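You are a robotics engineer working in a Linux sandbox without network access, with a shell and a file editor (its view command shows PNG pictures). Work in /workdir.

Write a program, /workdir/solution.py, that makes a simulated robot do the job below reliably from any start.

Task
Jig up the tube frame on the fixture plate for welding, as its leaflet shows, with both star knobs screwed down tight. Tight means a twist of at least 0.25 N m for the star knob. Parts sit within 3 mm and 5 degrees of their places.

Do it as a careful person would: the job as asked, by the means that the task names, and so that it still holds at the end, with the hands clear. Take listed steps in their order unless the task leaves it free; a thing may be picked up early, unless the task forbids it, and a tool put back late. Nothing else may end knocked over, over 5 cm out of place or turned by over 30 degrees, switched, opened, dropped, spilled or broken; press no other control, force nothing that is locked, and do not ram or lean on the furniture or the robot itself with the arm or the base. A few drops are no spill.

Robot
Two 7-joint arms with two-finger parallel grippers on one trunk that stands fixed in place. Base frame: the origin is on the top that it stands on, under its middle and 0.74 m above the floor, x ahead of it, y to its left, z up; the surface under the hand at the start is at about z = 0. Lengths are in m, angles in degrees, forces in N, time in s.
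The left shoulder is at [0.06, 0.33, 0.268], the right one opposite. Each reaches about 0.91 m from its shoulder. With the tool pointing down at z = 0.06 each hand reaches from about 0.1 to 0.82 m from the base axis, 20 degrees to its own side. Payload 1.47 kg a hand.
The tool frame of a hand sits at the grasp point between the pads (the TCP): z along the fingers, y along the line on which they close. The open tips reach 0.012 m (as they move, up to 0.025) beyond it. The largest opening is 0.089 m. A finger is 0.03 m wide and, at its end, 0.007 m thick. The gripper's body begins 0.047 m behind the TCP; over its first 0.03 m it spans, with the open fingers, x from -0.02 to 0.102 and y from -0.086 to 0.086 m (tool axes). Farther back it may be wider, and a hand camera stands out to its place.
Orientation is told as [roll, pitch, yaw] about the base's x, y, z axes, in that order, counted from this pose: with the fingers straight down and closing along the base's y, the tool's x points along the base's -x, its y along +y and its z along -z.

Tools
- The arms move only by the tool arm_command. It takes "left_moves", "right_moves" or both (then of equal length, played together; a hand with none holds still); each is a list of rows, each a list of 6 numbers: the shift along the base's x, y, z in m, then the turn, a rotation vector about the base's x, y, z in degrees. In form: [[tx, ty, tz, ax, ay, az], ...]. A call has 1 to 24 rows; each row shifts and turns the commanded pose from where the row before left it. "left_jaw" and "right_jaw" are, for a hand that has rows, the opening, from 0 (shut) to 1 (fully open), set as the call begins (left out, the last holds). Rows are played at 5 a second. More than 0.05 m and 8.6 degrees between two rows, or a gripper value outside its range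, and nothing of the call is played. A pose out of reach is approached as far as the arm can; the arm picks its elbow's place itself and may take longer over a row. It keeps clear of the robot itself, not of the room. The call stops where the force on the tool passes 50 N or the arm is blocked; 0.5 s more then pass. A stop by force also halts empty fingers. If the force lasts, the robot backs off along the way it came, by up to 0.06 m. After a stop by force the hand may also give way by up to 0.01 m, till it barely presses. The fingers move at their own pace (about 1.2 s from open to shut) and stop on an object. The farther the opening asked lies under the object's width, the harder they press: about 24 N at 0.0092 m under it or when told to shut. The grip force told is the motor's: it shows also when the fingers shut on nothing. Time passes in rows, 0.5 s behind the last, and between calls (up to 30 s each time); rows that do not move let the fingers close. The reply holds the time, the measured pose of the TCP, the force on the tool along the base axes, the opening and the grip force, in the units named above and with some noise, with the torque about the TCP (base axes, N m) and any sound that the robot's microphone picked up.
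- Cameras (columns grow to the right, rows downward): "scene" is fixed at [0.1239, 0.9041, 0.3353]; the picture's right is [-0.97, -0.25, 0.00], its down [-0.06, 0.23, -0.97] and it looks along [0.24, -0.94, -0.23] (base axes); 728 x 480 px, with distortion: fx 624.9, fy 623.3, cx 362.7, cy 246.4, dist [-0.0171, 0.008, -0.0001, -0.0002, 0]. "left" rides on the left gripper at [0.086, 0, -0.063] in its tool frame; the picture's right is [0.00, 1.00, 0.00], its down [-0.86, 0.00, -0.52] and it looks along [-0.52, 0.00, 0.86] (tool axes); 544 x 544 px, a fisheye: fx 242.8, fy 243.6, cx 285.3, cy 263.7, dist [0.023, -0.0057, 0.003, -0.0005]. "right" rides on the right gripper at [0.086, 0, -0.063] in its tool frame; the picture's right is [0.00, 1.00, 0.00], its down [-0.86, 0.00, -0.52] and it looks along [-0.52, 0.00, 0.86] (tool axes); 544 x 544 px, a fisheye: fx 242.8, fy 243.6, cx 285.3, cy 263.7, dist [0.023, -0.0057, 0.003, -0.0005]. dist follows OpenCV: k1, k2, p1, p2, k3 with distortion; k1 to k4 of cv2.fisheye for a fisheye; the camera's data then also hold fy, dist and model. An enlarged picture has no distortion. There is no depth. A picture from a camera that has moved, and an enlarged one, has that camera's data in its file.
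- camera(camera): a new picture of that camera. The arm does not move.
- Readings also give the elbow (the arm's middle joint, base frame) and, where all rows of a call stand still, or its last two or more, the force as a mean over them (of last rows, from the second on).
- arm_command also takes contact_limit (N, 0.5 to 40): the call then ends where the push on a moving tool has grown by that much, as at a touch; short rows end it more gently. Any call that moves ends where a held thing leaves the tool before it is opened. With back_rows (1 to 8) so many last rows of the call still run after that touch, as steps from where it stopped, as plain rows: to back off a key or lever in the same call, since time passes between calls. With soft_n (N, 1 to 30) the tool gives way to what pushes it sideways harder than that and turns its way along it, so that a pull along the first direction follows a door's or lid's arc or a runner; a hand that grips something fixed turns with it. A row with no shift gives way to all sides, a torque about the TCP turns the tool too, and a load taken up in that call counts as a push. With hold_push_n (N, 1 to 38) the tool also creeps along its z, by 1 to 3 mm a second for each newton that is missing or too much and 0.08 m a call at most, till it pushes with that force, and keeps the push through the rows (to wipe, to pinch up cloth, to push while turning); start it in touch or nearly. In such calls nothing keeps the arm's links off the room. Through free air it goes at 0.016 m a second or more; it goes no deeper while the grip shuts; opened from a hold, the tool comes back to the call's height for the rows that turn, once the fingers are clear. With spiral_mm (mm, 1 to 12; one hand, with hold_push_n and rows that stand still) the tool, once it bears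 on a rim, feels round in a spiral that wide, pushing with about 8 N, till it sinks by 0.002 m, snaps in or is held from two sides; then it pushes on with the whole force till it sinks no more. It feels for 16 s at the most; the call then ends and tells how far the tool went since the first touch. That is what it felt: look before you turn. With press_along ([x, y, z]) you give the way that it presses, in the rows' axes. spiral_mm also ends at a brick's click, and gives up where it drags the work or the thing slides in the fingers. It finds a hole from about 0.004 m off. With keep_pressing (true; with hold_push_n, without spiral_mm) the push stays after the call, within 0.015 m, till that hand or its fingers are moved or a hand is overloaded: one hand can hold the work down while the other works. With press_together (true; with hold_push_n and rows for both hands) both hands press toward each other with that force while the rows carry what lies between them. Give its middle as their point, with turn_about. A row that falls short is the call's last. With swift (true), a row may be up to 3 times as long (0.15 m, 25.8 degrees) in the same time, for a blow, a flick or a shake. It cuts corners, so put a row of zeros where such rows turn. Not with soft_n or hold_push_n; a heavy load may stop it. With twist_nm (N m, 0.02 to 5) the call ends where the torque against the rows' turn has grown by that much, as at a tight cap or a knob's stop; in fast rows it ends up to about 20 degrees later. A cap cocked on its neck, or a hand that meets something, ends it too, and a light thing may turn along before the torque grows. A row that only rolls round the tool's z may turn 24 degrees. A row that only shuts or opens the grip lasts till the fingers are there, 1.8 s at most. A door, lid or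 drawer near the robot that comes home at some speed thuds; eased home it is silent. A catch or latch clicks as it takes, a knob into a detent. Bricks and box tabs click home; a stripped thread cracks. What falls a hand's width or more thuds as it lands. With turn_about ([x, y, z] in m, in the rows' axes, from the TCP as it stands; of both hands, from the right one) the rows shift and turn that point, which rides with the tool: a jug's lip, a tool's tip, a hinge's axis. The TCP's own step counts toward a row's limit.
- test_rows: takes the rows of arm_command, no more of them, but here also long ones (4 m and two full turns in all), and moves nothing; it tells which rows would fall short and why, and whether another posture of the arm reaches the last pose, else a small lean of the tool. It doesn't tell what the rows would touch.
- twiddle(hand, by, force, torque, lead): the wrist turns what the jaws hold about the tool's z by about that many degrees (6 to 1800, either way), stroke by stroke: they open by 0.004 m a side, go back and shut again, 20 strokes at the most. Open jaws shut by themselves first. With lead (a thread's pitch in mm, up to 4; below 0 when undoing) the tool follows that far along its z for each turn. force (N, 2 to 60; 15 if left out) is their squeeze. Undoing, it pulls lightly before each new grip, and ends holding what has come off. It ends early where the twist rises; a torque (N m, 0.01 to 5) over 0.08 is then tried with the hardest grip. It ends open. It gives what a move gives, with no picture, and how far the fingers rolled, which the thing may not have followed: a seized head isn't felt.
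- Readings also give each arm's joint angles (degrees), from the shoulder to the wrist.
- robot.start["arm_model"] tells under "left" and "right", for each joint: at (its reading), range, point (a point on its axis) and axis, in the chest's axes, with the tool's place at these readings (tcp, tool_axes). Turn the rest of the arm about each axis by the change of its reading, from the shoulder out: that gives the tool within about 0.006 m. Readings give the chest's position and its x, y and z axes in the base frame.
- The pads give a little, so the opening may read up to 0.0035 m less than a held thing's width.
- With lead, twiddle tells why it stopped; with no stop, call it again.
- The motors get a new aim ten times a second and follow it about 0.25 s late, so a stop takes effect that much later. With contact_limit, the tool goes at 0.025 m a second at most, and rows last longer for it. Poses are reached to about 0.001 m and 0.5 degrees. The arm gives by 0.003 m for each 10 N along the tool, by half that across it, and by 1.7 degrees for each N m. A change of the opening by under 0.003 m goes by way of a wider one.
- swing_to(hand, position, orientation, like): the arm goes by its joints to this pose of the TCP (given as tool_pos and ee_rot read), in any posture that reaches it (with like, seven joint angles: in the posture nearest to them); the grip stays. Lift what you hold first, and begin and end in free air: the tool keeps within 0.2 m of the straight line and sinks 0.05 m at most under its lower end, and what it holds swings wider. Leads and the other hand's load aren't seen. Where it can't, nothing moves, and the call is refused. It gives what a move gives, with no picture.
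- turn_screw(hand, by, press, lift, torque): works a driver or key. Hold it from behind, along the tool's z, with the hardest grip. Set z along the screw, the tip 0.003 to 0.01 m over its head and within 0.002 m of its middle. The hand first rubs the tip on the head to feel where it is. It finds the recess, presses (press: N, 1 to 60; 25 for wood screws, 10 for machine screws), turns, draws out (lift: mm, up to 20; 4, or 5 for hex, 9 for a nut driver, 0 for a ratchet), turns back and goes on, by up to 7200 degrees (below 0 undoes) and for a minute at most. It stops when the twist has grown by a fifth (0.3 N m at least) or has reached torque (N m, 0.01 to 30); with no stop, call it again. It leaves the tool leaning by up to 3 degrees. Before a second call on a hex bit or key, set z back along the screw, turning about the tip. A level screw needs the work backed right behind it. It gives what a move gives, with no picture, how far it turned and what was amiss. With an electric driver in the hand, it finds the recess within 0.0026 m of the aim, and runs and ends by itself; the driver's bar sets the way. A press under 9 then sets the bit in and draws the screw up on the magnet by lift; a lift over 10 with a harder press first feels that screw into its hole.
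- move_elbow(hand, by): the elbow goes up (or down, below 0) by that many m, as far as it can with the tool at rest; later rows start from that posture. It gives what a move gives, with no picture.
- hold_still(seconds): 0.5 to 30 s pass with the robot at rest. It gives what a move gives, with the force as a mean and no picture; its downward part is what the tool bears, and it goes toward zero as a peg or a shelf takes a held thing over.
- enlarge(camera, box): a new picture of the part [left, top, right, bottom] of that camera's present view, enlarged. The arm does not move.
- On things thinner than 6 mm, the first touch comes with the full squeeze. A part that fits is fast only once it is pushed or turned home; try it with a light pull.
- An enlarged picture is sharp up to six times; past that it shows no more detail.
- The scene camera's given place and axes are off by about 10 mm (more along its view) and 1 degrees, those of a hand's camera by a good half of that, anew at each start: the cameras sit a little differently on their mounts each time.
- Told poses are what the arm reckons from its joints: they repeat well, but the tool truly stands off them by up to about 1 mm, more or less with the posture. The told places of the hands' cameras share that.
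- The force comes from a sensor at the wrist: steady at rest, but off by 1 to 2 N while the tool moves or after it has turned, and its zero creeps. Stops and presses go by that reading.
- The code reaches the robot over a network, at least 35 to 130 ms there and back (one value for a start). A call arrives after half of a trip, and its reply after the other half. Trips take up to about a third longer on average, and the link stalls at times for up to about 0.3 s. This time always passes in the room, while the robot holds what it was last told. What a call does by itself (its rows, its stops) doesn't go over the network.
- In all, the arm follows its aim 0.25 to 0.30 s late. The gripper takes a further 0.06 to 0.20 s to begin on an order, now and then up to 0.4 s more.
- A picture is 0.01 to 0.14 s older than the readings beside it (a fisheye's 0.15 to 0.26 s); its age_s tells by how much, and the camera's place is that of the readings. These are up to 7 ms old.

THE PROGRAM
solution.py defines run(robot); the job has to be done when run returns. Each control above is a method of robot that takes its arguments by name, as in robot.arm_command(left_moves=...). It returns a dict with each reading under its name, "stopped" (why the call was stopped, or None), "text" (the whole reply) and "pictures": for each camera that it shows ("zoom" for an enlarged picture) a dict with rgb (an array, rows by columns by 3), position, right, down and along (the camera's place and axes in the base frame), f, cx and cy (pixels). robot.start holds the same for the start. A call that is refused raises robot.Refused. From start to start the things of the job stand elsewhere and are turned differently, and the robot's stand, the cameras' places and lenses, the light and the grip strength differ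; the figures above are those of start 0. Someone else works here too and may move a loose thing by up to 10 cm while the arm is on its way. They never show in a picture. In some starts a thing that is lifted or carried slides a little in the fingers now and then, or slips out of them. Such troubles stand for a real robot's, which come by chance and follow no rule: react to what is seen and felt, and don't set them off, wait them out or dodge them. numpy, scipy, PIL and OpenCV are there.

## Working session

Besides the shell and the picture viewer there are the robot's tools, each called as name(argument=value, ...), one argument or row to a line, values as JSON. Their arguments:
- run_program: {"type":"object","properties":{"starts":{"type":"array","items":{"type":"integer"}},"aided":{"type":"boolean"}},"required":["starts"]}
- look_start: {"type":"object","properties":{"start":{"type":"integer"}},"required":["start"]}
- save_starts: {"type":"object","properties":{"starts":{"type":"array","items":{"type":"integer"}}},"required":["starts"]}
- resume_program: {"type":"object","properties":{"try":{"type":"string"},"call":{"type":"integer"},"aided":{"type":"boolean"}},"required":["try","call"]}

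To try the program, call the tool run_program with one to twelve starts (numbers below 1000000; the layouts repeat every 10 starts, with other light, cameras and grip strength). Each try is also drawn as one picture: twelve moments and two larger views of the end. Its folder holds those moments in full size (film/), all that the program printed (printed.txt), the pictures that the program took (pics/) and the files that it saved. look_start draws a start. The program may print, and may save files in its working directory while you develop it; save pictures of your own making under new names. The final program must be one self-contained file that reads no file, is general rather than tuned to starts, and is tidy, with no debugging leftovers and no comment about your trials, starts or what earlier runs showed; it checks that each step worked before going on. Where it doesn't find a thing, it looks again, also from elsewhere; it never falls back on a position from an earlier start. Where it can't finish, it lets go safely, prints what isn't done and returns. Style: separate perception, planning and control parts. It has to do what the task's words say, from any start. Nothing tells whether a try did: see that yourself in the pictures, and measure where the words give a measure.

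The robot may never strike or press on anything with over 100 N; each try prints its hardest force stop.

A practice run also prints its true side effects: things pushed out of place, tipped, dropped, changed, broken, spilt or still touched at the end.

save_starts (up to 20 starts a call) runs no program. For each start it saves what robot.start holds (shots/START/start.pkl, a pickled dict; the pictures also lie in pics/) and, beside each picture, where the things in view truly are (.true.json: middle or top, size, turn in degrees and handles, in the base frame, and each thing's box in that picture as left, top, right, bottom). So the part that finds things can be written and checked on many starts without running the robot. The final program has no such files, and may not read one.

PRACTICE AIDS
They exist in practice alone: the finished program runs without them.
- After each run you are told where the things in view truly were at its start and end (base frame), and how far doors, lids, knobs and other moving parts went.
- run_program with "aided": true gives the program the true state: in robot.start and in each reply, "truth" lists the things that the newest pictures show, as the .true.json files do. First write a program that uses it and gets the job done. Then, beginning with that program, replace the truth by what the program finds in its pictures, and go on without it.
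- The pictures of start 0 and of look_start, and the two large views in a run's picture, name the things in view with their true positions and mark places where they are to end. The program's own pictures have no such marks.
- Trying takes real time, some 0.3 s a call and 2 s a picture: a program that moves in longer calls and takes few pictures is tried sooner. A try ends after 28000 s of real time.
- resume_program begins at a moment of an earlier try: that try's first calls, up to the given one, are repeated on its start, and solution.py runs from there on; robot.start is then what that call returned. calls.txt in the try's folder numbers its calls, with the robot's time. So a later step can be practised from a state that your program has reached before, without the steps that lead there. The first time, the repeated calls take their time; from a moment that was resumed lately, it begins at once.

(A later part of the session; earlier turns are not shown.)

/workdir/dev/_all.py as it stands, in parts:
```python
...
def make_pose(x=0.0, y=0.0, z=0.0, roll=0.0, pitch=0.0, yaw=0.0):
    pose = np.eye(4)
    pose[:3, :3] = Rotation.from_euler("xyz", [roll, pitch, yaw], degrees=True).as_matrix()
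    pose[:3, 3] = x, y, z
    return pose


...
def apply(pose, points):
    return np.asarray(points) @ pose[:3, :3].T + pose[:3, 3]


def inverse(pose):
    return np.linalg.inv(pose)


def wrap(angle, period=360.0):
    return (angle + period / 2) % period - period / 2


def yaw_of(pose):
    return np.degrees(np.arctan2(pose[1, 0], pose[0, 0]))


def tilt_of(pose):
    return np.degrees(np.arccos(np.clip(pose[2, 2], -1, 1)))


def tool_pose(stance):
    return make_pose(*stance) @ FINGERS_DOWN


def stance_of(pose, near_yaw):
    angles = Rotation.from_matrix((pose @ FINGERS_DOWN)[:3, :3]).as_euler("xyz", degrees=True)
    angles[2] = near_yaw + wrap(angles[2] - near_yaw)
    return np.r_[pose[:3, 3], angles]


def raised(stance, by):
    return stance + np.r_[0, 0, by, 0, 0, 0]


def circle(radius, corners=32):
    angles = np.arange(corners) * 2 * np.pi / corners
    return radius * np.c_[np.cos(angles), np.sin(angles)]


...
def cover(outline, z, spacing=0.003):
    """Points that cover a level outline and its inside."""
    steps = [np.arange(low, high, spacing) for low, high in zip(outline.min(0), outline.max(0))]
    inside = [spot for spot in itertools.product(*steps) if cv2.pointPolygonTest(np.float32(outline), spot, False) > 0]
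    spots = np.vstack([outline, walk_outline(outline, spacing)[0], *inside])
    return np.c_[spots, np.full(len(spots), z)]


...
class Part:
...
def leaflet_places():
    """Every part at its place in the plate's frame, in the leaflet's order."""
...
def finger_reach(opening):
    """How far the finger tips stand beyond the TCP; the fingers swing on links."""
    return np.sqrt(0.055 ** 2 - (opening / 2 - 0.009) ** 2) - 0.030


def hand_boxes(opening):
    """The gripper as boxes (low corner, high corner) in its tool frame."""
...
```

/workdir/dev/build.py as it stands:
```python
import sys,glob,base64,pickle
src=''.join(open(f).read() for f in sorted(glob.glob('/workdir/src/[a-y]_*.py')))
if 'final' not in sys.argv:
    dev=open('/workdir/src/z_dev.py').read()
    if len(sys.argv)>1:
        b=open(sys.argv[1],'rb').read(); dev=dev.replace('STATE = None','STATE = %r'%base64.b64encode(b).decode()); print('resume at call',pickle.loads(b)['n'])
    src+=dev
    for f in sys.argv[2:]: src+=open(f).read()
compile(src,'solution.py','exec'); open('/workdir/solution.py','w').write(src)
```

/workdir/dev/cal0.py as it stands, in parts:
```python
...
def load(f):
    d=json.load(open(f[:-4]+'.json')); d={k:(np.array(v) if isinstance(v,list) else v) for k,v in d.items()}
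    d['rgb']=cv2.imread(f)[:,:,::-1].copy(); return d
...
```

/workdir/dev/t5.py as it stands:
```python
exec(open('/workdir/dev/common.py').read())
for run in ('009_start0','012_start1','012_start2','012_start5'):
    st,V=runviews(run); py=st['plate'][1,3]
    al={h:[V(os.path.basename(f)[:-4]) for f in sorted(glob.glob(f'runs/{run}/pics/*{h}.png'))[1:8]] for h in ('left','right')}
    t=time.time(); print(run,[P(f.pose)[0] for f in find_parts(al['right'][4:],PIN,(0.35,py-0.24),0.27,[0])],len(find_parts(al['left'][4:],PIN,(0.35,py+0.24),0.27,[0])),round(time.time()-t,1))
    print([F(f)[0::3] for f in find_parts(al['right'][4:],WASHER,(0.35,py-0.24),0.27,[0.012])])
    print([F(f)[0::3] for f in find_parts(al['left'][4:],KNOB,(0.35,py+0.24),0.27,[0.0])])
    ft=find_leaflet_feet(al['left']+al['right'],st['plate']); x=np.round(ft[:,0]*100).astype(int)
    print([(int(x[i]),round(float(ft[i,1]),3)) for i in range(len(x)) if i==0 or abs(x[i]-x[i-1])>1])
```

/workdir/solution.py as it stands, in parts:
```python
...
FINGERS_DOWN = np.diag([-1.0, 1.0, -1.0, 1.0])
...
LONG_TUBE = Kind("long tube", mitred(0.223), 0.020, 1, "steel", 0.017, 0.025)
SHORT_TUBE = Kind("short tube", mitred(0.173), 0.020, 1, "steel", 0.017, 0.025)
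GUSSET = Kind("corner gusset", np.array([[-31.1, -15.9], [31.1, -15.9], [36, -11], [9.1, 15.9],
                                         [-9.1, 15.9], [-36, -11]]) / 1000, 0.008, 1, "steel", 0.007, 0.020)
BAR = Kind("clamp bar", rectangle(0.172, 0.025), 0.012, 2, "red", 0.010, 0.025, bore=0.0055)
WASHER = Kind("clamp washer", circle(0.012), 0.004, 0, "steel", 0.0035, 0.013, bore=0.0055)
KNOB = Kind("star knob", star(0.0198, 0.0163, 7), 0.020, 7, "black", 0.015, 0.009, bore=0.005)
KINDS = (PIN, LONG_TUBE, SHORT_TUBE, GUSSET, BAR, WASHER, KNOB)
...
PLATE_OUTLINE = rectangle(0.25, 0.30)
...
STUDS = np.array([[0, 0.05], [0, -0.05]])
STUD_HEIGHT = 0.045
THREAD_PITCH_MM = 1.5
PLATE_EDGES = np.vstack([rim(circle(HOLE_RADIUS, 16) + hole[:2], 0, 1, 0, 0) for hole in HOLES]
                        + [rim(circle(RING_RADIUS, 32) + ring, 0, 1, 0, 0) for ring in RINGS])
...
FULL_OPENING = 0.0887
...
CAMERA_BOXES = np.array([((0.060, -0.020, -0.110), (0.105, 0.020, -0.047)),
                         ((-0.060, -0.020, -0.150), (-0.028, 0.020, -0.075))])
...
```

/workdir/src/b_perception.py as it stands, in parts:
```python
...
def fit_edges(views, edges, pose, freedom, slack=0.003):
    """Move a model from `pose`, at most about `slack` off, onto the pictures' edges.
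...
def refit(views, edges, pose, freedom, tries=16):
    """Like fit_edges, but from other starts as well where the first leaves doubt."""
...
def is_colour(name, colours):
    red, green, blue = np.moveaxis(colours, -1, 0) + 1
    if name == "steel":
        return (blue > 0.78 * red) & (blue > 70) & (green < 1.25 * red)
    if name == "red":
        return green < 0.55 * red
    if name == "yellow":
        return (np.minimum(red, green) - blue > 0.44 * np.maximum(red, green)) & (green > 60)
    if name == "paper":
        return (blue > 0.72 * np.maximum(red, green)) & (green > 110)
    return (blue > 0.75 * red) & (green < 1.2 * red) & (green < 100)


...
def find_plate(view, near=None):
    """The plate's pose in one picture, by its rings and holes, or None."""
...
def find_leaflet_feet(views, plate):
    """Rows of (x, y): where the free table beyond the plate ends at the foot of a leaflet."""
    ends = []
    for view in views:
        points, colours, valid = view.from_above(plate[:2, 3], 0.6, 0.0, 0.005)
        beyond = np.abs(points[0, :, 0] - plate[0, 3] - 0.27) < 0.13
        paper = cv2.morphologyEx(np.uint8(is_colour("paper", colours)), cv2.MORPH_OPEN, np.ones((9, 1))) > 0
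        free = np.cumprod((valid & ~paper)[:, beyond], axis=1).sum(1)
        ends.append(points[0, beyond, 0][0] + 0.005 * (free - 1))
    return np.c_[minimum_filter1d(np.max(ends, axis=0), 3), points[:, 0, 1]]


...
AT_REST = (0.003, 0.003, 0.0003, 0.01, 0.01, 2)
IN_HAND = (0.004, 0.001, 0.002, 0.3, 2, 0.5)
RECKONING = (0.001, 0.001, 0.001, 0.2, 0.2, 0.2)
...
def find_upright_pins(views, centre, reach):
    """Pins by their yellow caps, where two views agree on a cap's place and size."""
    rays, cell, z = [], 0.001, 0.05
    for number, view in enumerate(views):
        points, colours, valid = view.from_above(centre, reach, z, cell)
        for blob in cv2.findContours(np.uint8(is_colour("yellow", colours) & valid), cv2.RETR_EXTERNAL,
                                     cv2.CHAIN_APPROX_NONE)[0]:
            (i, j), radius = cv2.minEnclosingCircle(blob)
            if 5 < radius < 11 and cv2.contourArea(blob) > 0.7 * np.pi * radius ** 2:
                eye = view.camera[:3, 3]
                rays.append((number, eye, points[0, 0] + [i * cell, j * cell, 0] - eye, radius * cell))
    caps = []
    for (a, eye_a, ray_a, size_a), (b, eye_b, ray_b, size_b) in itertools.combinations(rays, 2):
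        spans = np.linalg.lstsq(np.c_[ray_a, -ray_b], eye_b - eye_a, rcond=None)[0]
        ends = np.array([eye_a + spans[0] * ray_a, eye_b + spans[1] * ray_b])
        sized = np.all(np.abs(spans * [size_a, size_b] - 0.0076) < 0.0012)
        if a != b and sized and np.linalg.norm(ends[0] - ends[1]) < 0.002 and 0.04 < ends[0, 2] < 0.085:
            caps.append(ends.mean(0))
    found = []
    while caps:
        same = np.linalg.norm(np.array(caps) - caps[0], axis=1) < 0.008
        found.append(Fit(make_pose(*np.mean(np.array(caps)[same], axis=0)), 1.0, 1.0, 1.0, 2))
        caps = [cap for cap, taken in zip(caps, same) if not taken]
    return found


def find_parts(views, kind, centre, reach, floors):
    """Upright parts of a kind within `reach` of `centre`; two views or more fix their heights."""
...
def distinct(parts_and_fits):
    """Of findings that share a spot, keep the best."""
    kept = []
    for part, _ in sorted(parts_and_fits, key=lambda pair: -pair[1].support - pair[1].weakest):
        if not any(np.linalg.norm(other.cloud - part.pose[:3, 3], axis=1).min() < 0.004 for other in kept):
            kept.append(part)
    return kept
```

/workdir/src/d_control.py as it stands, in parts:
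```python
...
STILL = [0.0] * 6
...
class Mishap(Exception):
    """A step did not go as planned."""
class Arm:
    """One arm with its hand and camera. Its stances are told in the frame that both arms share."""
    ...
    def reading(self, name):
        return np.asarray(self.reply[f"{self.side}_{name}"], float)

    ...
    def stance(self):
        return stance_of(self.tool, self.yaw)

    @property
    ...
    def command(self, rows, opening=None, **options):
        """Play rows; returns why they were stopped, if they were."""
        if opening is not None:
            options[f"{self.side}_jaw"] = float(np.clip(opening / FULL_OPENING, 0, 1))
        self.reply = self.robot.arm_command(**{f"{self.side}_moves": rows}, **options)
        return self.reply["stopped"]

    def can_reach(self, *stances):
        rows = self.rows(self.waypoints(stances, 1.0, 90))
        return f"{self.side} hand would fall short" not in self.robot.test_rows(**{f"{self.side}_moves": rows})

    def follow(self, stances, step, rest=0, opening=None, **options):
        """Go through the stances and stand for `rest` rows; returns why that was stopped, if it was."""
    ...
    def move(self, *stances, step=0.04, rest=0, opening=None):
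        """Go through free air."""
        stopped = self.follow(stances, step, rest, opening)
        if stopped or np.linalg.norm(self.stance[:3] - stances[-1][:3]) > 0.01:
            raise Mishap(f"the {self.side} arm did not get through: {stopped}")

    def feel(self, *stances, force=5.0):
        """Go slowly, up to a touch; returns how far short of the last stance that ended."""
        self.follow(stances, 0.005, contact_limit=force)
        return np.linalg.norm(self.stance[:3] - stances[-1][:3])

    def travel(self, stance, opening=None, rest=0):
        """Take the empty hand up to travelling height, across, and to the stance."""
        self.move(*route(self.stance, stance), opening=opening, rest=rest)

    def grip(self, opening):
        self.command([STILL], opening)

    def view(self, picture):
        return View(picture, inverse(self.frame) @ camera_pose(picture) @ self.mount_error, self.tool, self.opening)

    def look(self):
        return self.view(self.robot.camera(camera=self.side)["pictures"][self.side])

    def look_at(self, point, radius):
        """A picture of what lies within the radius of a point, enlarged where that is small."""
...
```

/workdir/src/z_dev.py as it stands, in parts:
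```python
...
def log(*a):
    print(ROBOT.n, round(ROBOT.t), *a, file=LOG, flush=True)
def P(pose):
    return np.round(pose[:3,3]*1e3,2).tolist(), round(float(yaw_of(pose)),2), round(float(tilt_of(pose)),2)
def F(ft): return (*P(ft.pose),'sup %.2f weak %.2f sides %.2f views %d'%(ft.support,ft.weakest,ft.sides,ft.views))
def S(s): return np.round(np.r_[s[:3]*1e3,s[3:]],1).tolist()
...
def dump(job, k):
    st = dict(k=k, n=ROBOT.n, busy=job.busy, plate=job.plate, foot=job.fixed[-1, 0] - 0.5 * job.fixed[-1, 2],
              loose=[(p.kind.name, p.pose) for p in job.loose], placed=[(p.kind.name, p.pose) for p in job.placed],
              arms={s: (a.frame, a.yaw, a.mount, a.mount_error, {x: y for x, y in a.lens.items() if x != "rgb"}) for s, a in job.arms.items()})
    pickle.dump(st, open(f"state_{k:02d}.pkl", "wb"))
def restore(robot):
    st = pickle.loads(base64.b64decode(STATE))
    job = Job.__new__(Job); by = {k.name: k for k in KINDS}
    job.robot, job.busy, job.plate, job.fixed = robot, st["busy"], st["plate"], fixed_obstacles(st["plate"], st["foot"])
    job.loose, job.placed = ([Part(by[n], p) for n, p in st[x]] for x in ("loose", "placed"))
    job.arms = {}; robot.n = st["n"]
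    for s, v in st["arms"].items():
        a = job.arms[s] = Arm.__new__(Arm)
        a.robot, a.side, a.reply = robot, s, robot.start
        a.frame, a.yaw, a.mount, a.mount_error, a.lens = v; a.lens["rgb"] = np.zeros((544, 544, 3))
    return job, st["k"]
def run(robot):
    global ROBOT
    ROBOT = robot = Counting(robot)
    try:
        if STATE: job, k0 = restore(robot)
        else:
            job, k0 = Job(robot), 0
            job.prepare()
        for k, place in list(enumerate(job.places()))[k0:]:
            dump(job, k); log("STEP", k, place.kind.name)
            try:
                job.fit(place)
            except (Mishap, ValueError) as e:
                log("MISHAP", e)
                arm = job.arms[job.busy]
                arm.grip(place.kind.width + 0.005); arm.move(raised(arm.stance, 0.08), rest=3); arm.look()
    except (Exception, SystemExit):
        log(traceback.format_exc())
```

View /workdir/dev/a.png

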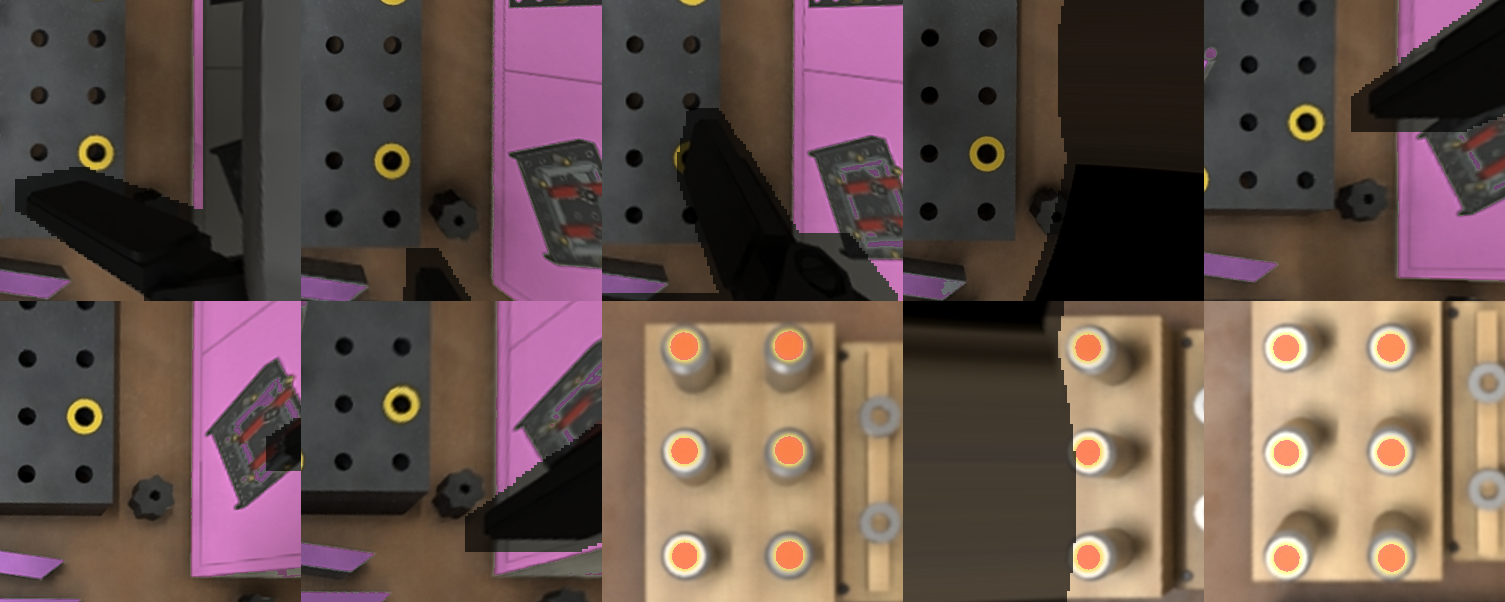

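```bash
cd /workdir && python3 - <<'EOF'
s=open('src/b_perception.py').read()
s=s.replace("- 0.0076) < 0.0012","- 0.0073) < 0.0015").replace("> 0.7 * np.pi * radius","> 0.6 * np.pi * radius")
s=s.replace("(blue > 0.72 * np.maximum(red, green)) & (green > 110)","(blue > 0.74 * np.maximum(red, green)) & (green > 90)").replace("np.ones((9, 1))","np.ones((5, 1))")
open('src/b_perception.py','w').write(s)
EOF
python3 dev/t5.py | awk 'NR%4==1 || NR%4==0' | cut -c1-260
cat > src/c_planning.py <<'EOF'


# ======================================================================================
# Planning
# ======================================================================================

YAW_RANGE = {"left": (-50, 300), "right": (-300, 50)}
ARM_FEET = ((0.06, 0.33), (0.06, -0.33))
FINGER_GAP = 0.003       # beside a part, as the fingers come down
RELEASE_GAP = 0.002      # beside a part, as they let go
GUSSET_SETBACK = 0.017   # a gusset is set down this far short of its corner, which has no room for a finger
TRAVEL_HEIGHT = 0.103    # of the lowest point of the hand and its load


@dataclass
class Transfer:
    """A way to move a part: the tool's pose in the part's frame, and where to take and put it."""
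    grasp: np.ndarray
    take: np.ndarray
    put: np.ndarray


def fixed_obstacles(plate, leaflet_feet):
    """Points on the plate with its studs, on the arms' feet, on the leaning leaflets and behind them."""
    studs = [cover(circle(radius) + stud, z) for stud in STUDS
             for radius, z in ((0.0081, 0.005), (0.005, 0.015), (0.005, 0.03), (0.005, STUD_HEIGHT))]
    clouds = [apply(plate, np.vstack([cover(PLATE_OUTLINE, 0, 0.005), *studs]))]
    back = leaflet_feet[:, 0].max()
    for z in np.arange(0.003, 0.26, 0.008):
        clouds += [np.c_[circle(0.063, 48) + foot, np.full(48, z)] for foot in ARM_FEET]
        clouds.append(np.c_[np.minimum(leaflet_feet[:, 0] + 0.72 * z, back), leaflet_feet[:, 1],
                            np.full(len(leaflet_feet), z)])
    return np.vstack(clouds)


def clearance(tool, opening, obstacles):
    """The hand's gap to the obstacles, leaving aside those that the finger tips stay above."""
    tips = apply(tool, [[x, 0, finger_reach(opening)] for x in (-0.0155, 0.0155)])[:, 2].min()
    near = obstacles[np.linalg.norm(obstacles - apply(tool, [0.02, 0, -0.09]), axis=1) < 0.16]
    local, gap = apply(inverse(tool), near), 0.02
    for low, high in np.vstack([hand_boxes(opening), CAMERA_BOXES]):
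        lowest = apply(tool, list(itertools.product(*zip(low, high))))[:, 2].min()
        finger = high[2] > 0
        points = local[near[:, 2] > (tips if finger else lowest - 0.02)]
        beyond = np.maximum(low - points, points - high)
        gaps = np.linalg.norm(np.maximum(beyond, 0), axis=1) + np.minimum(beyond.max(1), 0)
        gap = gaps.min(initial=gap if finger else min(gap, lowest))
    return gap


def crowding(tool, opening, obstacles):
    return (max(0.0, 0.008 - clearance(tool, opening, obstacles)) / 0.001) ** 2


def opening_for(kind, tool, obstacles):
    """An opening that shares the room beside a part between both faces of the fingers."""
    room = FINGER_GAP + clearance(tool, kind.width + 2 * FINGER_GAP, obstacles)
    return kind.width + 2 * np.clip(room / 2, 0.0018, FINGER_GAP)


def alike(part):
    """The poses in which a part looks the same."""
    count = part.kind.turns or 12
    return [part.pose @ make_pose(yaw=360 * k / count) for k in range(count)]


def grasps(kind):
    """Poses of the tool in a part's frame, each with what it costs in steadiness."""
    long = kind.radius > 0.05
    shifts = (0, 0.018, -0.018, 0.036, -0.036, 0.05, -0.05) if long else (0,)
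    leans = (0, 12, -12, 24, -24, 36, -36) if long else (0,)
    middle = (kind.outline[:, 1].min() + kind.outline[:, 1].max()) / 2
    for shift, lean, turn in itertools.product(shifts, leans, (0, 180) if kind.turns % 2 else (0,)):
        depth = kind.grip_depth - 0.0155 * abs(np.sin(np.radians(lean)))
        tips = make_pose(shift, middle, -depth, pitch=lean, yaw=turn)
        yield tips @ make_pose(z=finger_reach(kind.width)) @ FINGERS_DOWN, 200 * abs(shift) + 0.8 * abs(lean)


def stances_for(tool, side):
    """The stances that give a tool pose within the wrist's range."""
    low, high = YAW_RANGE[side]
    stance = stance_of(tool, (low + high) / 2)
    return [stance] if low <= stance[5] <= high else []


def plan_transfers(part, place, obstacles, side, yaw):
    """Ways to move a part to its place, best first."""
    kind, options = part.kind, []
    for grasp, cost in grasps(kind):
        takes, puts = ([(crowding(pose @ grasp, kind.width + 2 * gap, obstacles), stance)
                        for pose in alike(where) for stance in stances_for(pose @ grasp, side)]
                       for where, gap in ((part, FINGER_GAP), (place, RELEASE_GAP)))
        for (take_cost, take), (put_cost, put) in itertools.product(takes, puts):
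            turning = 0.02 * (abs(take[5] - yaw) + abs(put[5] - take[5]))
            if kind is KNOB:  # leave the wrist room to start the thread
                turning += 0.2 * (YAW_RANGE[side][1] - put[5])
            options.append((cost + take_cost + put_cost + turning, Transfer(grasp, take, put)))
    return [transfer for _, transfer in sorted(options, key=lambda option: option[0])]


def plan_gusset_push(gusset, place, obstacles, side, yaw):
    """Ways to push a gusset home with shut fingers, best first: (first stance, last stance)."""
    behind, options = GUSSET.outline[:, 1].min() - 0.007, []
    for across, turn in itertools.product((-0.009, -0.006, 0.006, 0.009), (0, 180)):
        z = finger_reach(0) - GUSSET.grip_depth + 0.001
        first = gusset.pose @ make_pose(across, behind - 0.003, z, yaw=turn) @ FINGERS_DOWN
        last = place.pose @ make_pose(across, behind + 0.004, z, yaw=turn) @ FINGERS_DOWN
        options += [(crowding(first, 0, obstacles) + 0.02 * abs(stance[5] - yaw), stance, stance_of(last, stance[5]))
                    for stance in stances_for(first, side)]
    return [option[1:] for option in sorted(options, key=lambda option: option[0])]


def descent(kind, goal, place):
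    """Stances that lower a part to its goal in short legs; a tube keeps off the pins till the last."""
    legs = [raised(goal, kind.entry + height) for height in (0.009, 0.0065, 0.004, 0.0015)]
    if kind in (LONG_TUBE, SHORT_TUBE):
        legs += [raised(goal, height) for height in (0.0215, 0.012, 0.003)]
        legs = [leg + np.r_[place.pose[:3, 1] * 0.0003, 0, 0, 0] for leg in legs]
        return legs + [raised(goal, -0.001) - np.r_[place.pose[:3, 1] * 0.0003, 0, 0, 0]]
    return legs + [raised(goal, -0.001)]


def aloft(stance, load=0.0):
    """The stance at travelling height, with a load that hangs this far below the finger tips."""
    return raised(stance, TRAVEL_HEIGHT + finger_reach(0.02) + load - stance[2])


def route(start, end):
    """The way of an empty hand: up to travelling height, across, and down."""
    return [aloft(stance) for stance in (start, end) if stance[2] < aloft(stance)[2] - 0.003] + [end]


def carrying_route(kind, take, put):
    """The way of a loaded hand; it turns near the plate, where a long part has room to swing."""
    start, end = (aloft(stance, kind.length - kind.grip_depth) for stance in (take, put))
    return [start, np.r_[(start[:3] + end[:3]) / 2, start[3:]], end, raised(put, kind.entry + 0.013)]


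def calibration_stances(plate, side):
    """Stances whose cameras see the whole plate from different sides and slants."""
    sign = 1 if side == "left" else -1
    stances = []
    for pitch, yaw in ((25, 0), (0, 90), (25, 90), (0, 180)):
        offset = make_pose(yaw=sign * yaw)[:3, 0] * (0.045 - 0.0015 * pitch)
        stances.append(np.r_[plate[:3, 3] + offset + [0, 0, 0.16], 0, pitch, sign * yaw])
    return stances


def survey_stances(plate, side):
    """Stances that look over the table on one side of the plate."""
    sign = 1 if side == "left" else -1
    x, y = plate[:2, 3]
    return [np.array([x + dx, y + sign * dy, 0.2, 0, 0, 0])
            for dx, dy in ((-0.03, 0.17), (0.14, 0.17), (0.14, 0.32), (0.0, 0.34))]


def rest_stance(plate, side):
    sign = 1 if side == "left" else -1
    return np.array([0.36, plate[1, 3] + sign * 0.4, 0.28, 0, 0, 0])


def misplacement(part, pose):
    """How far a pose is from a part's: in metres, and in degrees of turn or tilt."""
    offset = inverse(part.pose) @ pose
    turn = abs(wrap(yaw_of(offset), 360 / part.kind.turns)) if part.kind in (LONG_TUBE, SHORT_TUBE, GUSSET, BAR) else 0
    return np.linalg.norm(offset[:3, 3]), max(turn, tilt_of(offset))
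EOF
cat > src/e_job.py <<'EOF'


# ======================================================================================
# The job
# ======================================================================================

RACK_FLOORS = {GUSSET: 0.012, WASHER: 0.012}
TIGHTENING_TWIST = 0.4


class Job:
    def __init__(self, robot):
        self.robot = robot
        self.arms = {side: Arm(robot, side) for side in ("left", "right")}
        self.busy = None
        self.plate = None
        self.fixed = None
        self.loose = []
        self.placed = []

    # ---- getting ready

    def use(self, side):
        """The arm on that side, with the other one out of its way."""
        if side != self.busy:
            other = "left" if side == "right" else "right"
            self.arms[other].travel(rest_stance(self.plate, other))
            self.busy = side
        return self.arms[side]

    def side_of(self, part):
        return "left" if part.pose[1, 3] > self.plate[1, 3] else "right"

    def prepare(self):
        left = self.arms["left"]
        self.plate = find_plate(left.view(self.robot.start["pictures"]["left"]))
        views = self.calibrate("left", True) + self.survey("left")
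        views += self.calibrate("right", False) + self.survey("right")
        self.feet = find_leaflet_feet(views, self.plate)
        self.fixed = fixed_obstacles(self.plate, self.feet)

    def calibrate(self, side, leading):
        arm, views, plates = self.use(side), [], []
        for stance in calibration_stances(self.plate, side):
            arm.travel(stance, rest=3)
            view = arm.look()
            plate = find_plate(view, self.plate)
            if plate is not None:
                views.append(view)
                plates.append(plate)
        arm.mount_error, plate, miss = calibrate(views, plates)
        log("calibrated", side, P(arm.mount_error), P(plate), miss, len(views))
        if leading:
            self.plate = plate
        arm.frame = plate @ inverse(self.plate)
        for view in views:
            view.camera = inverse(arm.frame) @ view.camera @ arm.mount_error
        return views

    def survey(self, side):
        """Look over one side of the table and note the loose parts there."""
        arm, views = self.use(side), []
        stances = survey_stances(self.plate, side)
        for stance in stances:
            arm.travel(stance, opening=FULL_OPENING, rest=3)
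            views.append(arm.look())
        centre = np.mean(stances, axis=0)[:2] - [0.03, 0]
        found = [(Part(kind, fit.pose), fit) for kind in KINDS
                 for fit in find_parts(views, kind, centre, 0.3, [RACK_FLOORS.get(kind, 0.0)])]
        parts = [part for part in distinct(found) if self.side_of(part) == side and not self.is_placed(part)]
        log("survey", side, [(part.kind.name[-3:], *np.round(1e3 * part.pose[:3, 3]).astype(int).tolist()) for part in parts])
        self.loose = [part for part in self.loose if self.side_of(part) != side] + parts
        return views

    def is_placed(self, part):
        return any(np.linalg.norm(other.cloud - part.pose[:3, 3], axis=1).min() < 0.008 for other in self.placed)

    def obstacles(self, but=None):
        return np.vstack([self.fixed] + [part.cloud for part in self.loose + self.placed if part is not but])

    def screens(self):
        stud = (np.array([-0.006, -0.006, 0]), np.array([0.006, 0.006, STUD_HEIGHT]))
        return [part.screen for part in self.placed] + [(self.plate @ make_pose(*spot), stud) for spot in STUDS]

    # ---- moving one part

    def plan(self, arm, part, place):
        kind, refused = part.kind, set()
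        for transfer in plan_transfers(part, place, self.obstacles(part), arm.side, arm.stance[5]):
            take, put = transfer.take, transfer.put
            if take.tobytes() in refused:
                continue
            way = route(arm.stance, take)
            if arm.can_reach(*way, *carrying_route(kind, take, put), put):
                log("plan", kind.name, S(take), S(put), "clear",
                    [round(1e3 * float(clearance(tool_pose(s), kind.width + 2 * g, self.obstacles(part))), 1)
                     for s, g in ((take, FINGER_GAP), (put, RELEASE_GAP))], len(refused))
                return transfer
            if not arm.can_reach(*way):
                refused.add(take.tobytes())
        raise Mishap(f"the {kind.name} is out of reach")

    def take(self, arm, part, transfer):
        kind, take = part.kind, transfer.take
        opening = opening_for(kind, tool_pose(take), self.obstacles(part))
        arm.travel(raised(take, kind.grip_depth + 0.035), opening=opening, rest=3)
        expected = tool_pose(take) @ inverse(transfer.grasp)
        view = arm.look_at(expected[:3, 3], kind.radius + 0.015)
        fit = refit([view], kind.edges, expected, AT_REST, 6)
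        log("  before grasp", P(inverse(expected) @ fit.pose), F(fit)[3], round(opening, 4))
        if not fit.sound:
            raise Mishap(f"the {kind.name} is not where it was")
        take = stance_of(fit.pose @ transfer.grasp, take[5])
        arm.move(raised(take, kind.grip_depth + 0.01))
        arm.feel(*(raised(take, kind.grip_depth + height) for height in (0.006, 0.002)), take)
        log("  down", S(arm.stance - take), bool(arm.reply["stopped"]), arm.reading("contact_force"))
        if arm.stance[2] - take[2] > 0.002:
            raise Mishap(f"the fingers met something on their way to the {kind.name}")
        arm.grip(0)
        if abs(arm.opening - kind.width) > 0.003:
            raise Mishap(f"the fingers missed the {kind.name}")
        self.loose.remove(part)
        arm.move(raised(arm.stance, kind.shank + 0.005), step=0.01)

    def aim(self, arm, kind, transfer):
        """See the held part and the plate together; returns the stance that brings one to its place on the other."""
        expected = arm.tool @ inverse(transfer.grasp)
        telling = np.array([0, 0, -kind.length / 2])
        if kind in (LONG_TUBE, SHORT_TUBE):
            telling[0] = np.sign(transfer.grasp[0, 0]) * (kind.radius - 0.015)
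        views = [arm.look(), arm.look_at(apply(expected, telling), min(kind.radius, 0.02) + 0.018)]
        held = refit(views[kind.radius < 0.05:], kind.edges, expected, IN_HAND)
        log("  in hand", P(inverse(expected) @ held.pose), F(held)[3])
        screens = self.screens() + [Part(kind, held.pose).screen]
        plate = fit_edges([view.behind(screens) for view in views], PLATE_EDGES, self.plate, RECKONING, 0.0015)
        target = plate.pose @ inverse(self.plate) @ tool_pose(transfer.put) @ inverse(transfer.grasp)
        log("  local plate", np.round(1e3 * (target - tool_pose(transfer.put) @ inverse(transfer.grasp))[:3, 3], 2),
            P(inverse(self.plate) @ plate.pose)[1:], F(plate)[3])
        return stance_of(target @ inverse(held.pose) @ arm.tool, transfer.put[5])

    def lower(self, arm, place, goal):
        kind, legs = place.kind, descent(place.kind, goal, place)
        errors = []
        for leg in legs:
            stopped = arm.feel(leg)
            errors.append(np.round(1e3 * (arm.stance - leg)[:2], 1).tolist())
            if stopped:
                break
        log("  lowered", errors[:-1], S(arm.stance - goal), bool(arm.reply["stopped"]), arm.reading("contact_force"))
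        if kind is KNOB:
            return
        if arm.stance[2] - goal[2] > 0.0015 and kind is not GUSSET:
            arm.command([STILL] * 6, hold_push_n=10, spiral_mm=2)
            log("  pushed home", S(arm.stance - goal), arm.reading("contact_force"), arm.reply["stopped"])
        if arm.stance[2] - goal[2] > 0.002:
            raise Mishap(f"the {kind.name} did not go down into its place")

    def release(self, arm, kind):
        arm.grip(kind.width + 2 * RELEASE_GAP)
        arm.move(raised(arm.stance, 0.055), step=0.015, rest=3)

    def inspect(self, arm, place):
        view = arm.look_at(place.pose[:3, 3], place.kind.radius + 0.015)
        screens = self.screens()[:-2] if place.kind in (WASHER, KNOB) else self.screens()
        pose = place.pose
        if place.kind is KNOB:
            pose = max((fit_edges([view], KNOB.edges, pose @ make_pose(yaw=yaw), AT_REST) for yaw in range(0, 51, 10)),
                       key=lambda fit: fit.support).pose
        fit = refit([view.behind(screens)], place.kind.edges, pose, AT_REST, 6)
        log("  inspect", P(inverse(place.pose) @ fit.pose), F(fit)[3])
        return fit.pose

    def push_gusset(self, arm, gusset, place):
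        for first, last in plan_gusset_push(gusset, place, self.obstacles(), arm.side, arm.stance[5]):
            if arm.can_reach(first, last):
                break
        arm.grip(0)
        arm.move(raised(first, 0.055), raised(first, 0.018))
        arm.feel(raised(first, 0.014), raised(first, 0.01), first)
        log("  behind", S(arm.stance - first), bool(arm.reply["stopped"]), arm.reading("contact_force"))
        arm.feel(last, force=4)
        log("  pushed", S(arm.stance - last), bool(arm.reply["stopped"]), arm.reading("contact_force"))
        back = arm.stance + 0.2 * (first - last)
        arm.move(back, raised(back, 0.06), step=0.015, rest=3)

    def screw_down(self, arm, goal, axis):
        first = arm.stance
        turns = np.arange(0, YAW_RANGE[arm.side][0] + 20 - first[5], -15)
        way = [stance_of(axis @ make_pose(yaw=turn) @ inverse(axis) @ arm.tool, first[5] + turn) for turn in turns]
        stopped = arm.follow(way, 0.01, hold_push_n=5, twist_nm=0.3)
        log("  started", S(arm.stance - first), stopped, arm.reading("contact_force"), arm.reading("moment"))
        here = arm.stance
        held = arm.feel(raised(here, 0.005), force=8)
        log("  pull", S(arm.stance - first), bool(held), arm.reading("contact_force"))
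        arm.move(np.r_[axis[:2, 3], here[2] + 0.001, 0, 0, here[5]])
        for _ in range(4):
            if arm.twiddle(TIGHTENING_TWIST):
                break
        log("  twiddled", S(arm.stance - goal), arm.reply["stopped"], arm.reading("moment"))
        arm.grip(0)
        before = arm.stance, arm.reading("moment"), arm.opening
        stopped = arm.follow([before[0] - [0, 0, 0, 0, 0, turn] for turn in range(1, 16)], 0.01, twist_nm=0.3)
        log("  twist", before[1:], S(arm.stance - before[0]), stopped, arm.reading("moment"))

    def fit(self, place):
        kind = place.kind
        part = min((part for part in self.loose if part.kind is kind),
                   key=lambda part: np.linalg.norm(part.pose[:2, 3] - self.plate[:2, 3]))
        arm = self.use(self.side_of(part))
        first = Part(kind, place.pose @ make_pose(y=-GUSSET_SETBACK)) if kind is GUSSET else place
        transfer = self.plan(arm, part, first)
        self.take(arm, part, transfer)
        arm.move(*carrying_route(kind, arm.stance, transfer.put), step=0.03, rest=3)
        goal = self.aim(arm, kind, transfer)
        self.lower(arm, first, goal)
        if kind is KNOB:
            self.screw_down(arm, goal, make_pose(*place.pose[:3, 3]))
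        self.release(arm, kind)
        seen = self.inspect(arm, first)
        if kind is GUSSET:
            self.push_gusset(arm, Part(kind, seen), place)
            seen = self.inspect(arm, place)
        self.placed.append(Part(kind, seen))

    def places(self):
        return [Part(place.kind, self.plate @ place.pose) for place in leaflet_places()]
EOF
python3 - <<'EOF'
s=open('/workdir/src/d_control.py').read()
a=s.index('    def feel('); b=s.index('    def travel(')
s=s[:a]+'''    def feel(self, *stances, force=5.0):
        """Go slowly, making up at each stance for the arm's lag; returns whether a touch ended it."""
        return any(self.follow([stance], 0.005, contact_limit=force) for stance in stances)

'''+s[b:]
s=s.replace('''    def view(self''','''    def twiddle(self, twist):
        """Screw on what the jaws hold, for a while; returns whether it came tight."""
        self.reply = self.robot.twiddle(hand=self.side, by=1800, lead=THREAD_PITCH_MM, torque=twist)
        return "torque asked" in (self.reply["stopped"] or "")

    def view(self''')
s=s.replace('''        if stopped or np.linalg.norm(self.stance[:3] - stances[-1][:3]) > 0.01:
''','''        if stopped or np.linalg.norm(self.stance[:3] - stances[-1][:3]) > 0.01:
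            log("MOVE", S(self.stance), S(stances[-1]), self.reading("contact_force"), self.reading("joint angles"))
''')
s=s.replace('''        return stance_of(self.tool, self.yaw)
''','''        return stance_of(self.tool, self.yaw)
''')
open('/workdir/src/d_control.py','w').write(s)
s=open('/workdir/src/z_dev.py').read()
s=s.replace('foot=job.fixed[-1, 0] - 0.5 * job.fixed[-1, 2]','foot=job.feet').replace('    job.arms = {};','    job.feet = st["foot"]; job.arms = {};')
s=s.replace('''                arm.grip(place.kind.width + 0.005); arm.move(raised(arm.stance, 0.08), rest=3); arm.look()
''','''                if arm.opening > 0.005: arm.grip(place.kind.width + 0.005)
                arm.move(raised(arm.stance, 0.06), rest=3); arm.look()
                if "left the tool" in str(e):
                    log("DROP at", S(arm.stance)); r = robot.hold_still(seconds=3)
                    for stance in calibration_stances(job.plate, arm.side):
                        arm.travel(stance, opening=FULL_OPENING, rest=3); arm.look()
                    job.survey(arm.side)
                    log("TRUTH", [(t["name"], t["centre"], t["yaw"], t["tilt"]) for t in robot.camera(camera="scene").get("truth", []) if t["name"] == place.kind.name])
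                elif "not where" in str(e) or "empty" in str(e): job.survey(arm.side)
''')
open('/workdir/src/z_dev.py','w').write(s)
EOF
grep -n "joint" runs/003_start0/printed.txt | head -3; python3 -c "
import pickle; print(list(pickle.load(open('/workdir/shots/0/start.pkl','rb'))))"; python3 dev/build.py
```

```text
009_start0 [[278.43, -188.2, 52.79], [226.41, -188.18, 52.63], [226.51, -240.02, 52.71], [278.22, -240.11, 52.87], [278.17, -292.2, 52.15], [226.43, -291.96, 52.78]] 0 0.4
[(49, -0.583), (54, -0.498), (68, -0.493), (66, -0.483), (73, -0.443), (63, -0.093), (54, -0.088), (73, 0.337), (64, 0.457), (57, 0.462), (50, 0.472)]
012_start1 [[278.29, -189.01, 53.4], [226.43, -189.46, 53.34], [278.69, -241.01, 53.06], [226.78, -241.4, 53.35], [279.14, -293.03, 53.69], [227.3, -293.41, 53.48]] 0 0.4
[(50, -0.584), (54, -0.504), (57, -0.499), (71, -0.494), (68, -0.484), (66, -0.469), (73, -0.429), (55, -0.194), (73, 0.231), (63, 0.456), (59, 0.461), (57, 0.466), (50, 0.471)]
012_start2 [[280.42, -188.61, 52.03], [228.27, -188.69, 52.4], [280.6, -240.75, 52.5], [228.57, -240.81, 52.04], [280.74, -292.87, 52.6], [228.71, -293.01, 52.44]] 0 0.4
[(49, -0.583), (53, -0.503), (72, -0.493), (68, -0.468), (66, -0.453), (73, -0.413), (54, -0.193), (73, 0.237), (56, 0.382), (48, 0.397), (59, 0.462), (54, 0.467), (49, 0.472), (47, 0.532)]
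012_start5 [[278.48, -87.74, 52.03], [226.75, -87.66, 52.06], [226.51, -139.77, 52.01], [278.37, -139.66, 51.63], [278.24, -191.64, 51.9], [226.17, -191.87, 51.3]] 0 0.4
[(49, -0.483), (53, -0.403), (66, -0.393), (63, -0.368), (72, -0.328), (60, -0.098), (54, -0.093), (72, 0.332), (59, 0.557), (56, 0.562), (50, 0.572)]
8:left_joint angles: [58.1, -13.9, -7.4, 109.3, -1.9, 84.5, -128.9]
16:right_joint angles: [71.0, -42.1, -48.2, 128.4, -30.1, 83.5, -145.1]
18:left joints allow a turn about the tool's z of: [50.0, -310.0]
['stopped', 'text', 't', 'left_tool_pos', 'left_ee_rot', 'left_contact_force', 'left_moment', 'left_opening', 'left_finger_force', 'left_joint angles', 'left_elbow', 'right_tool_pos', 'right_ee_rot', 'right_contact_force', 'right_moment', 'right_opening', 'right_finger_force', 'right_joint angles', 'right_elbow', 'chest position', 'chest axes', 'pictures', 'arm_model']
```

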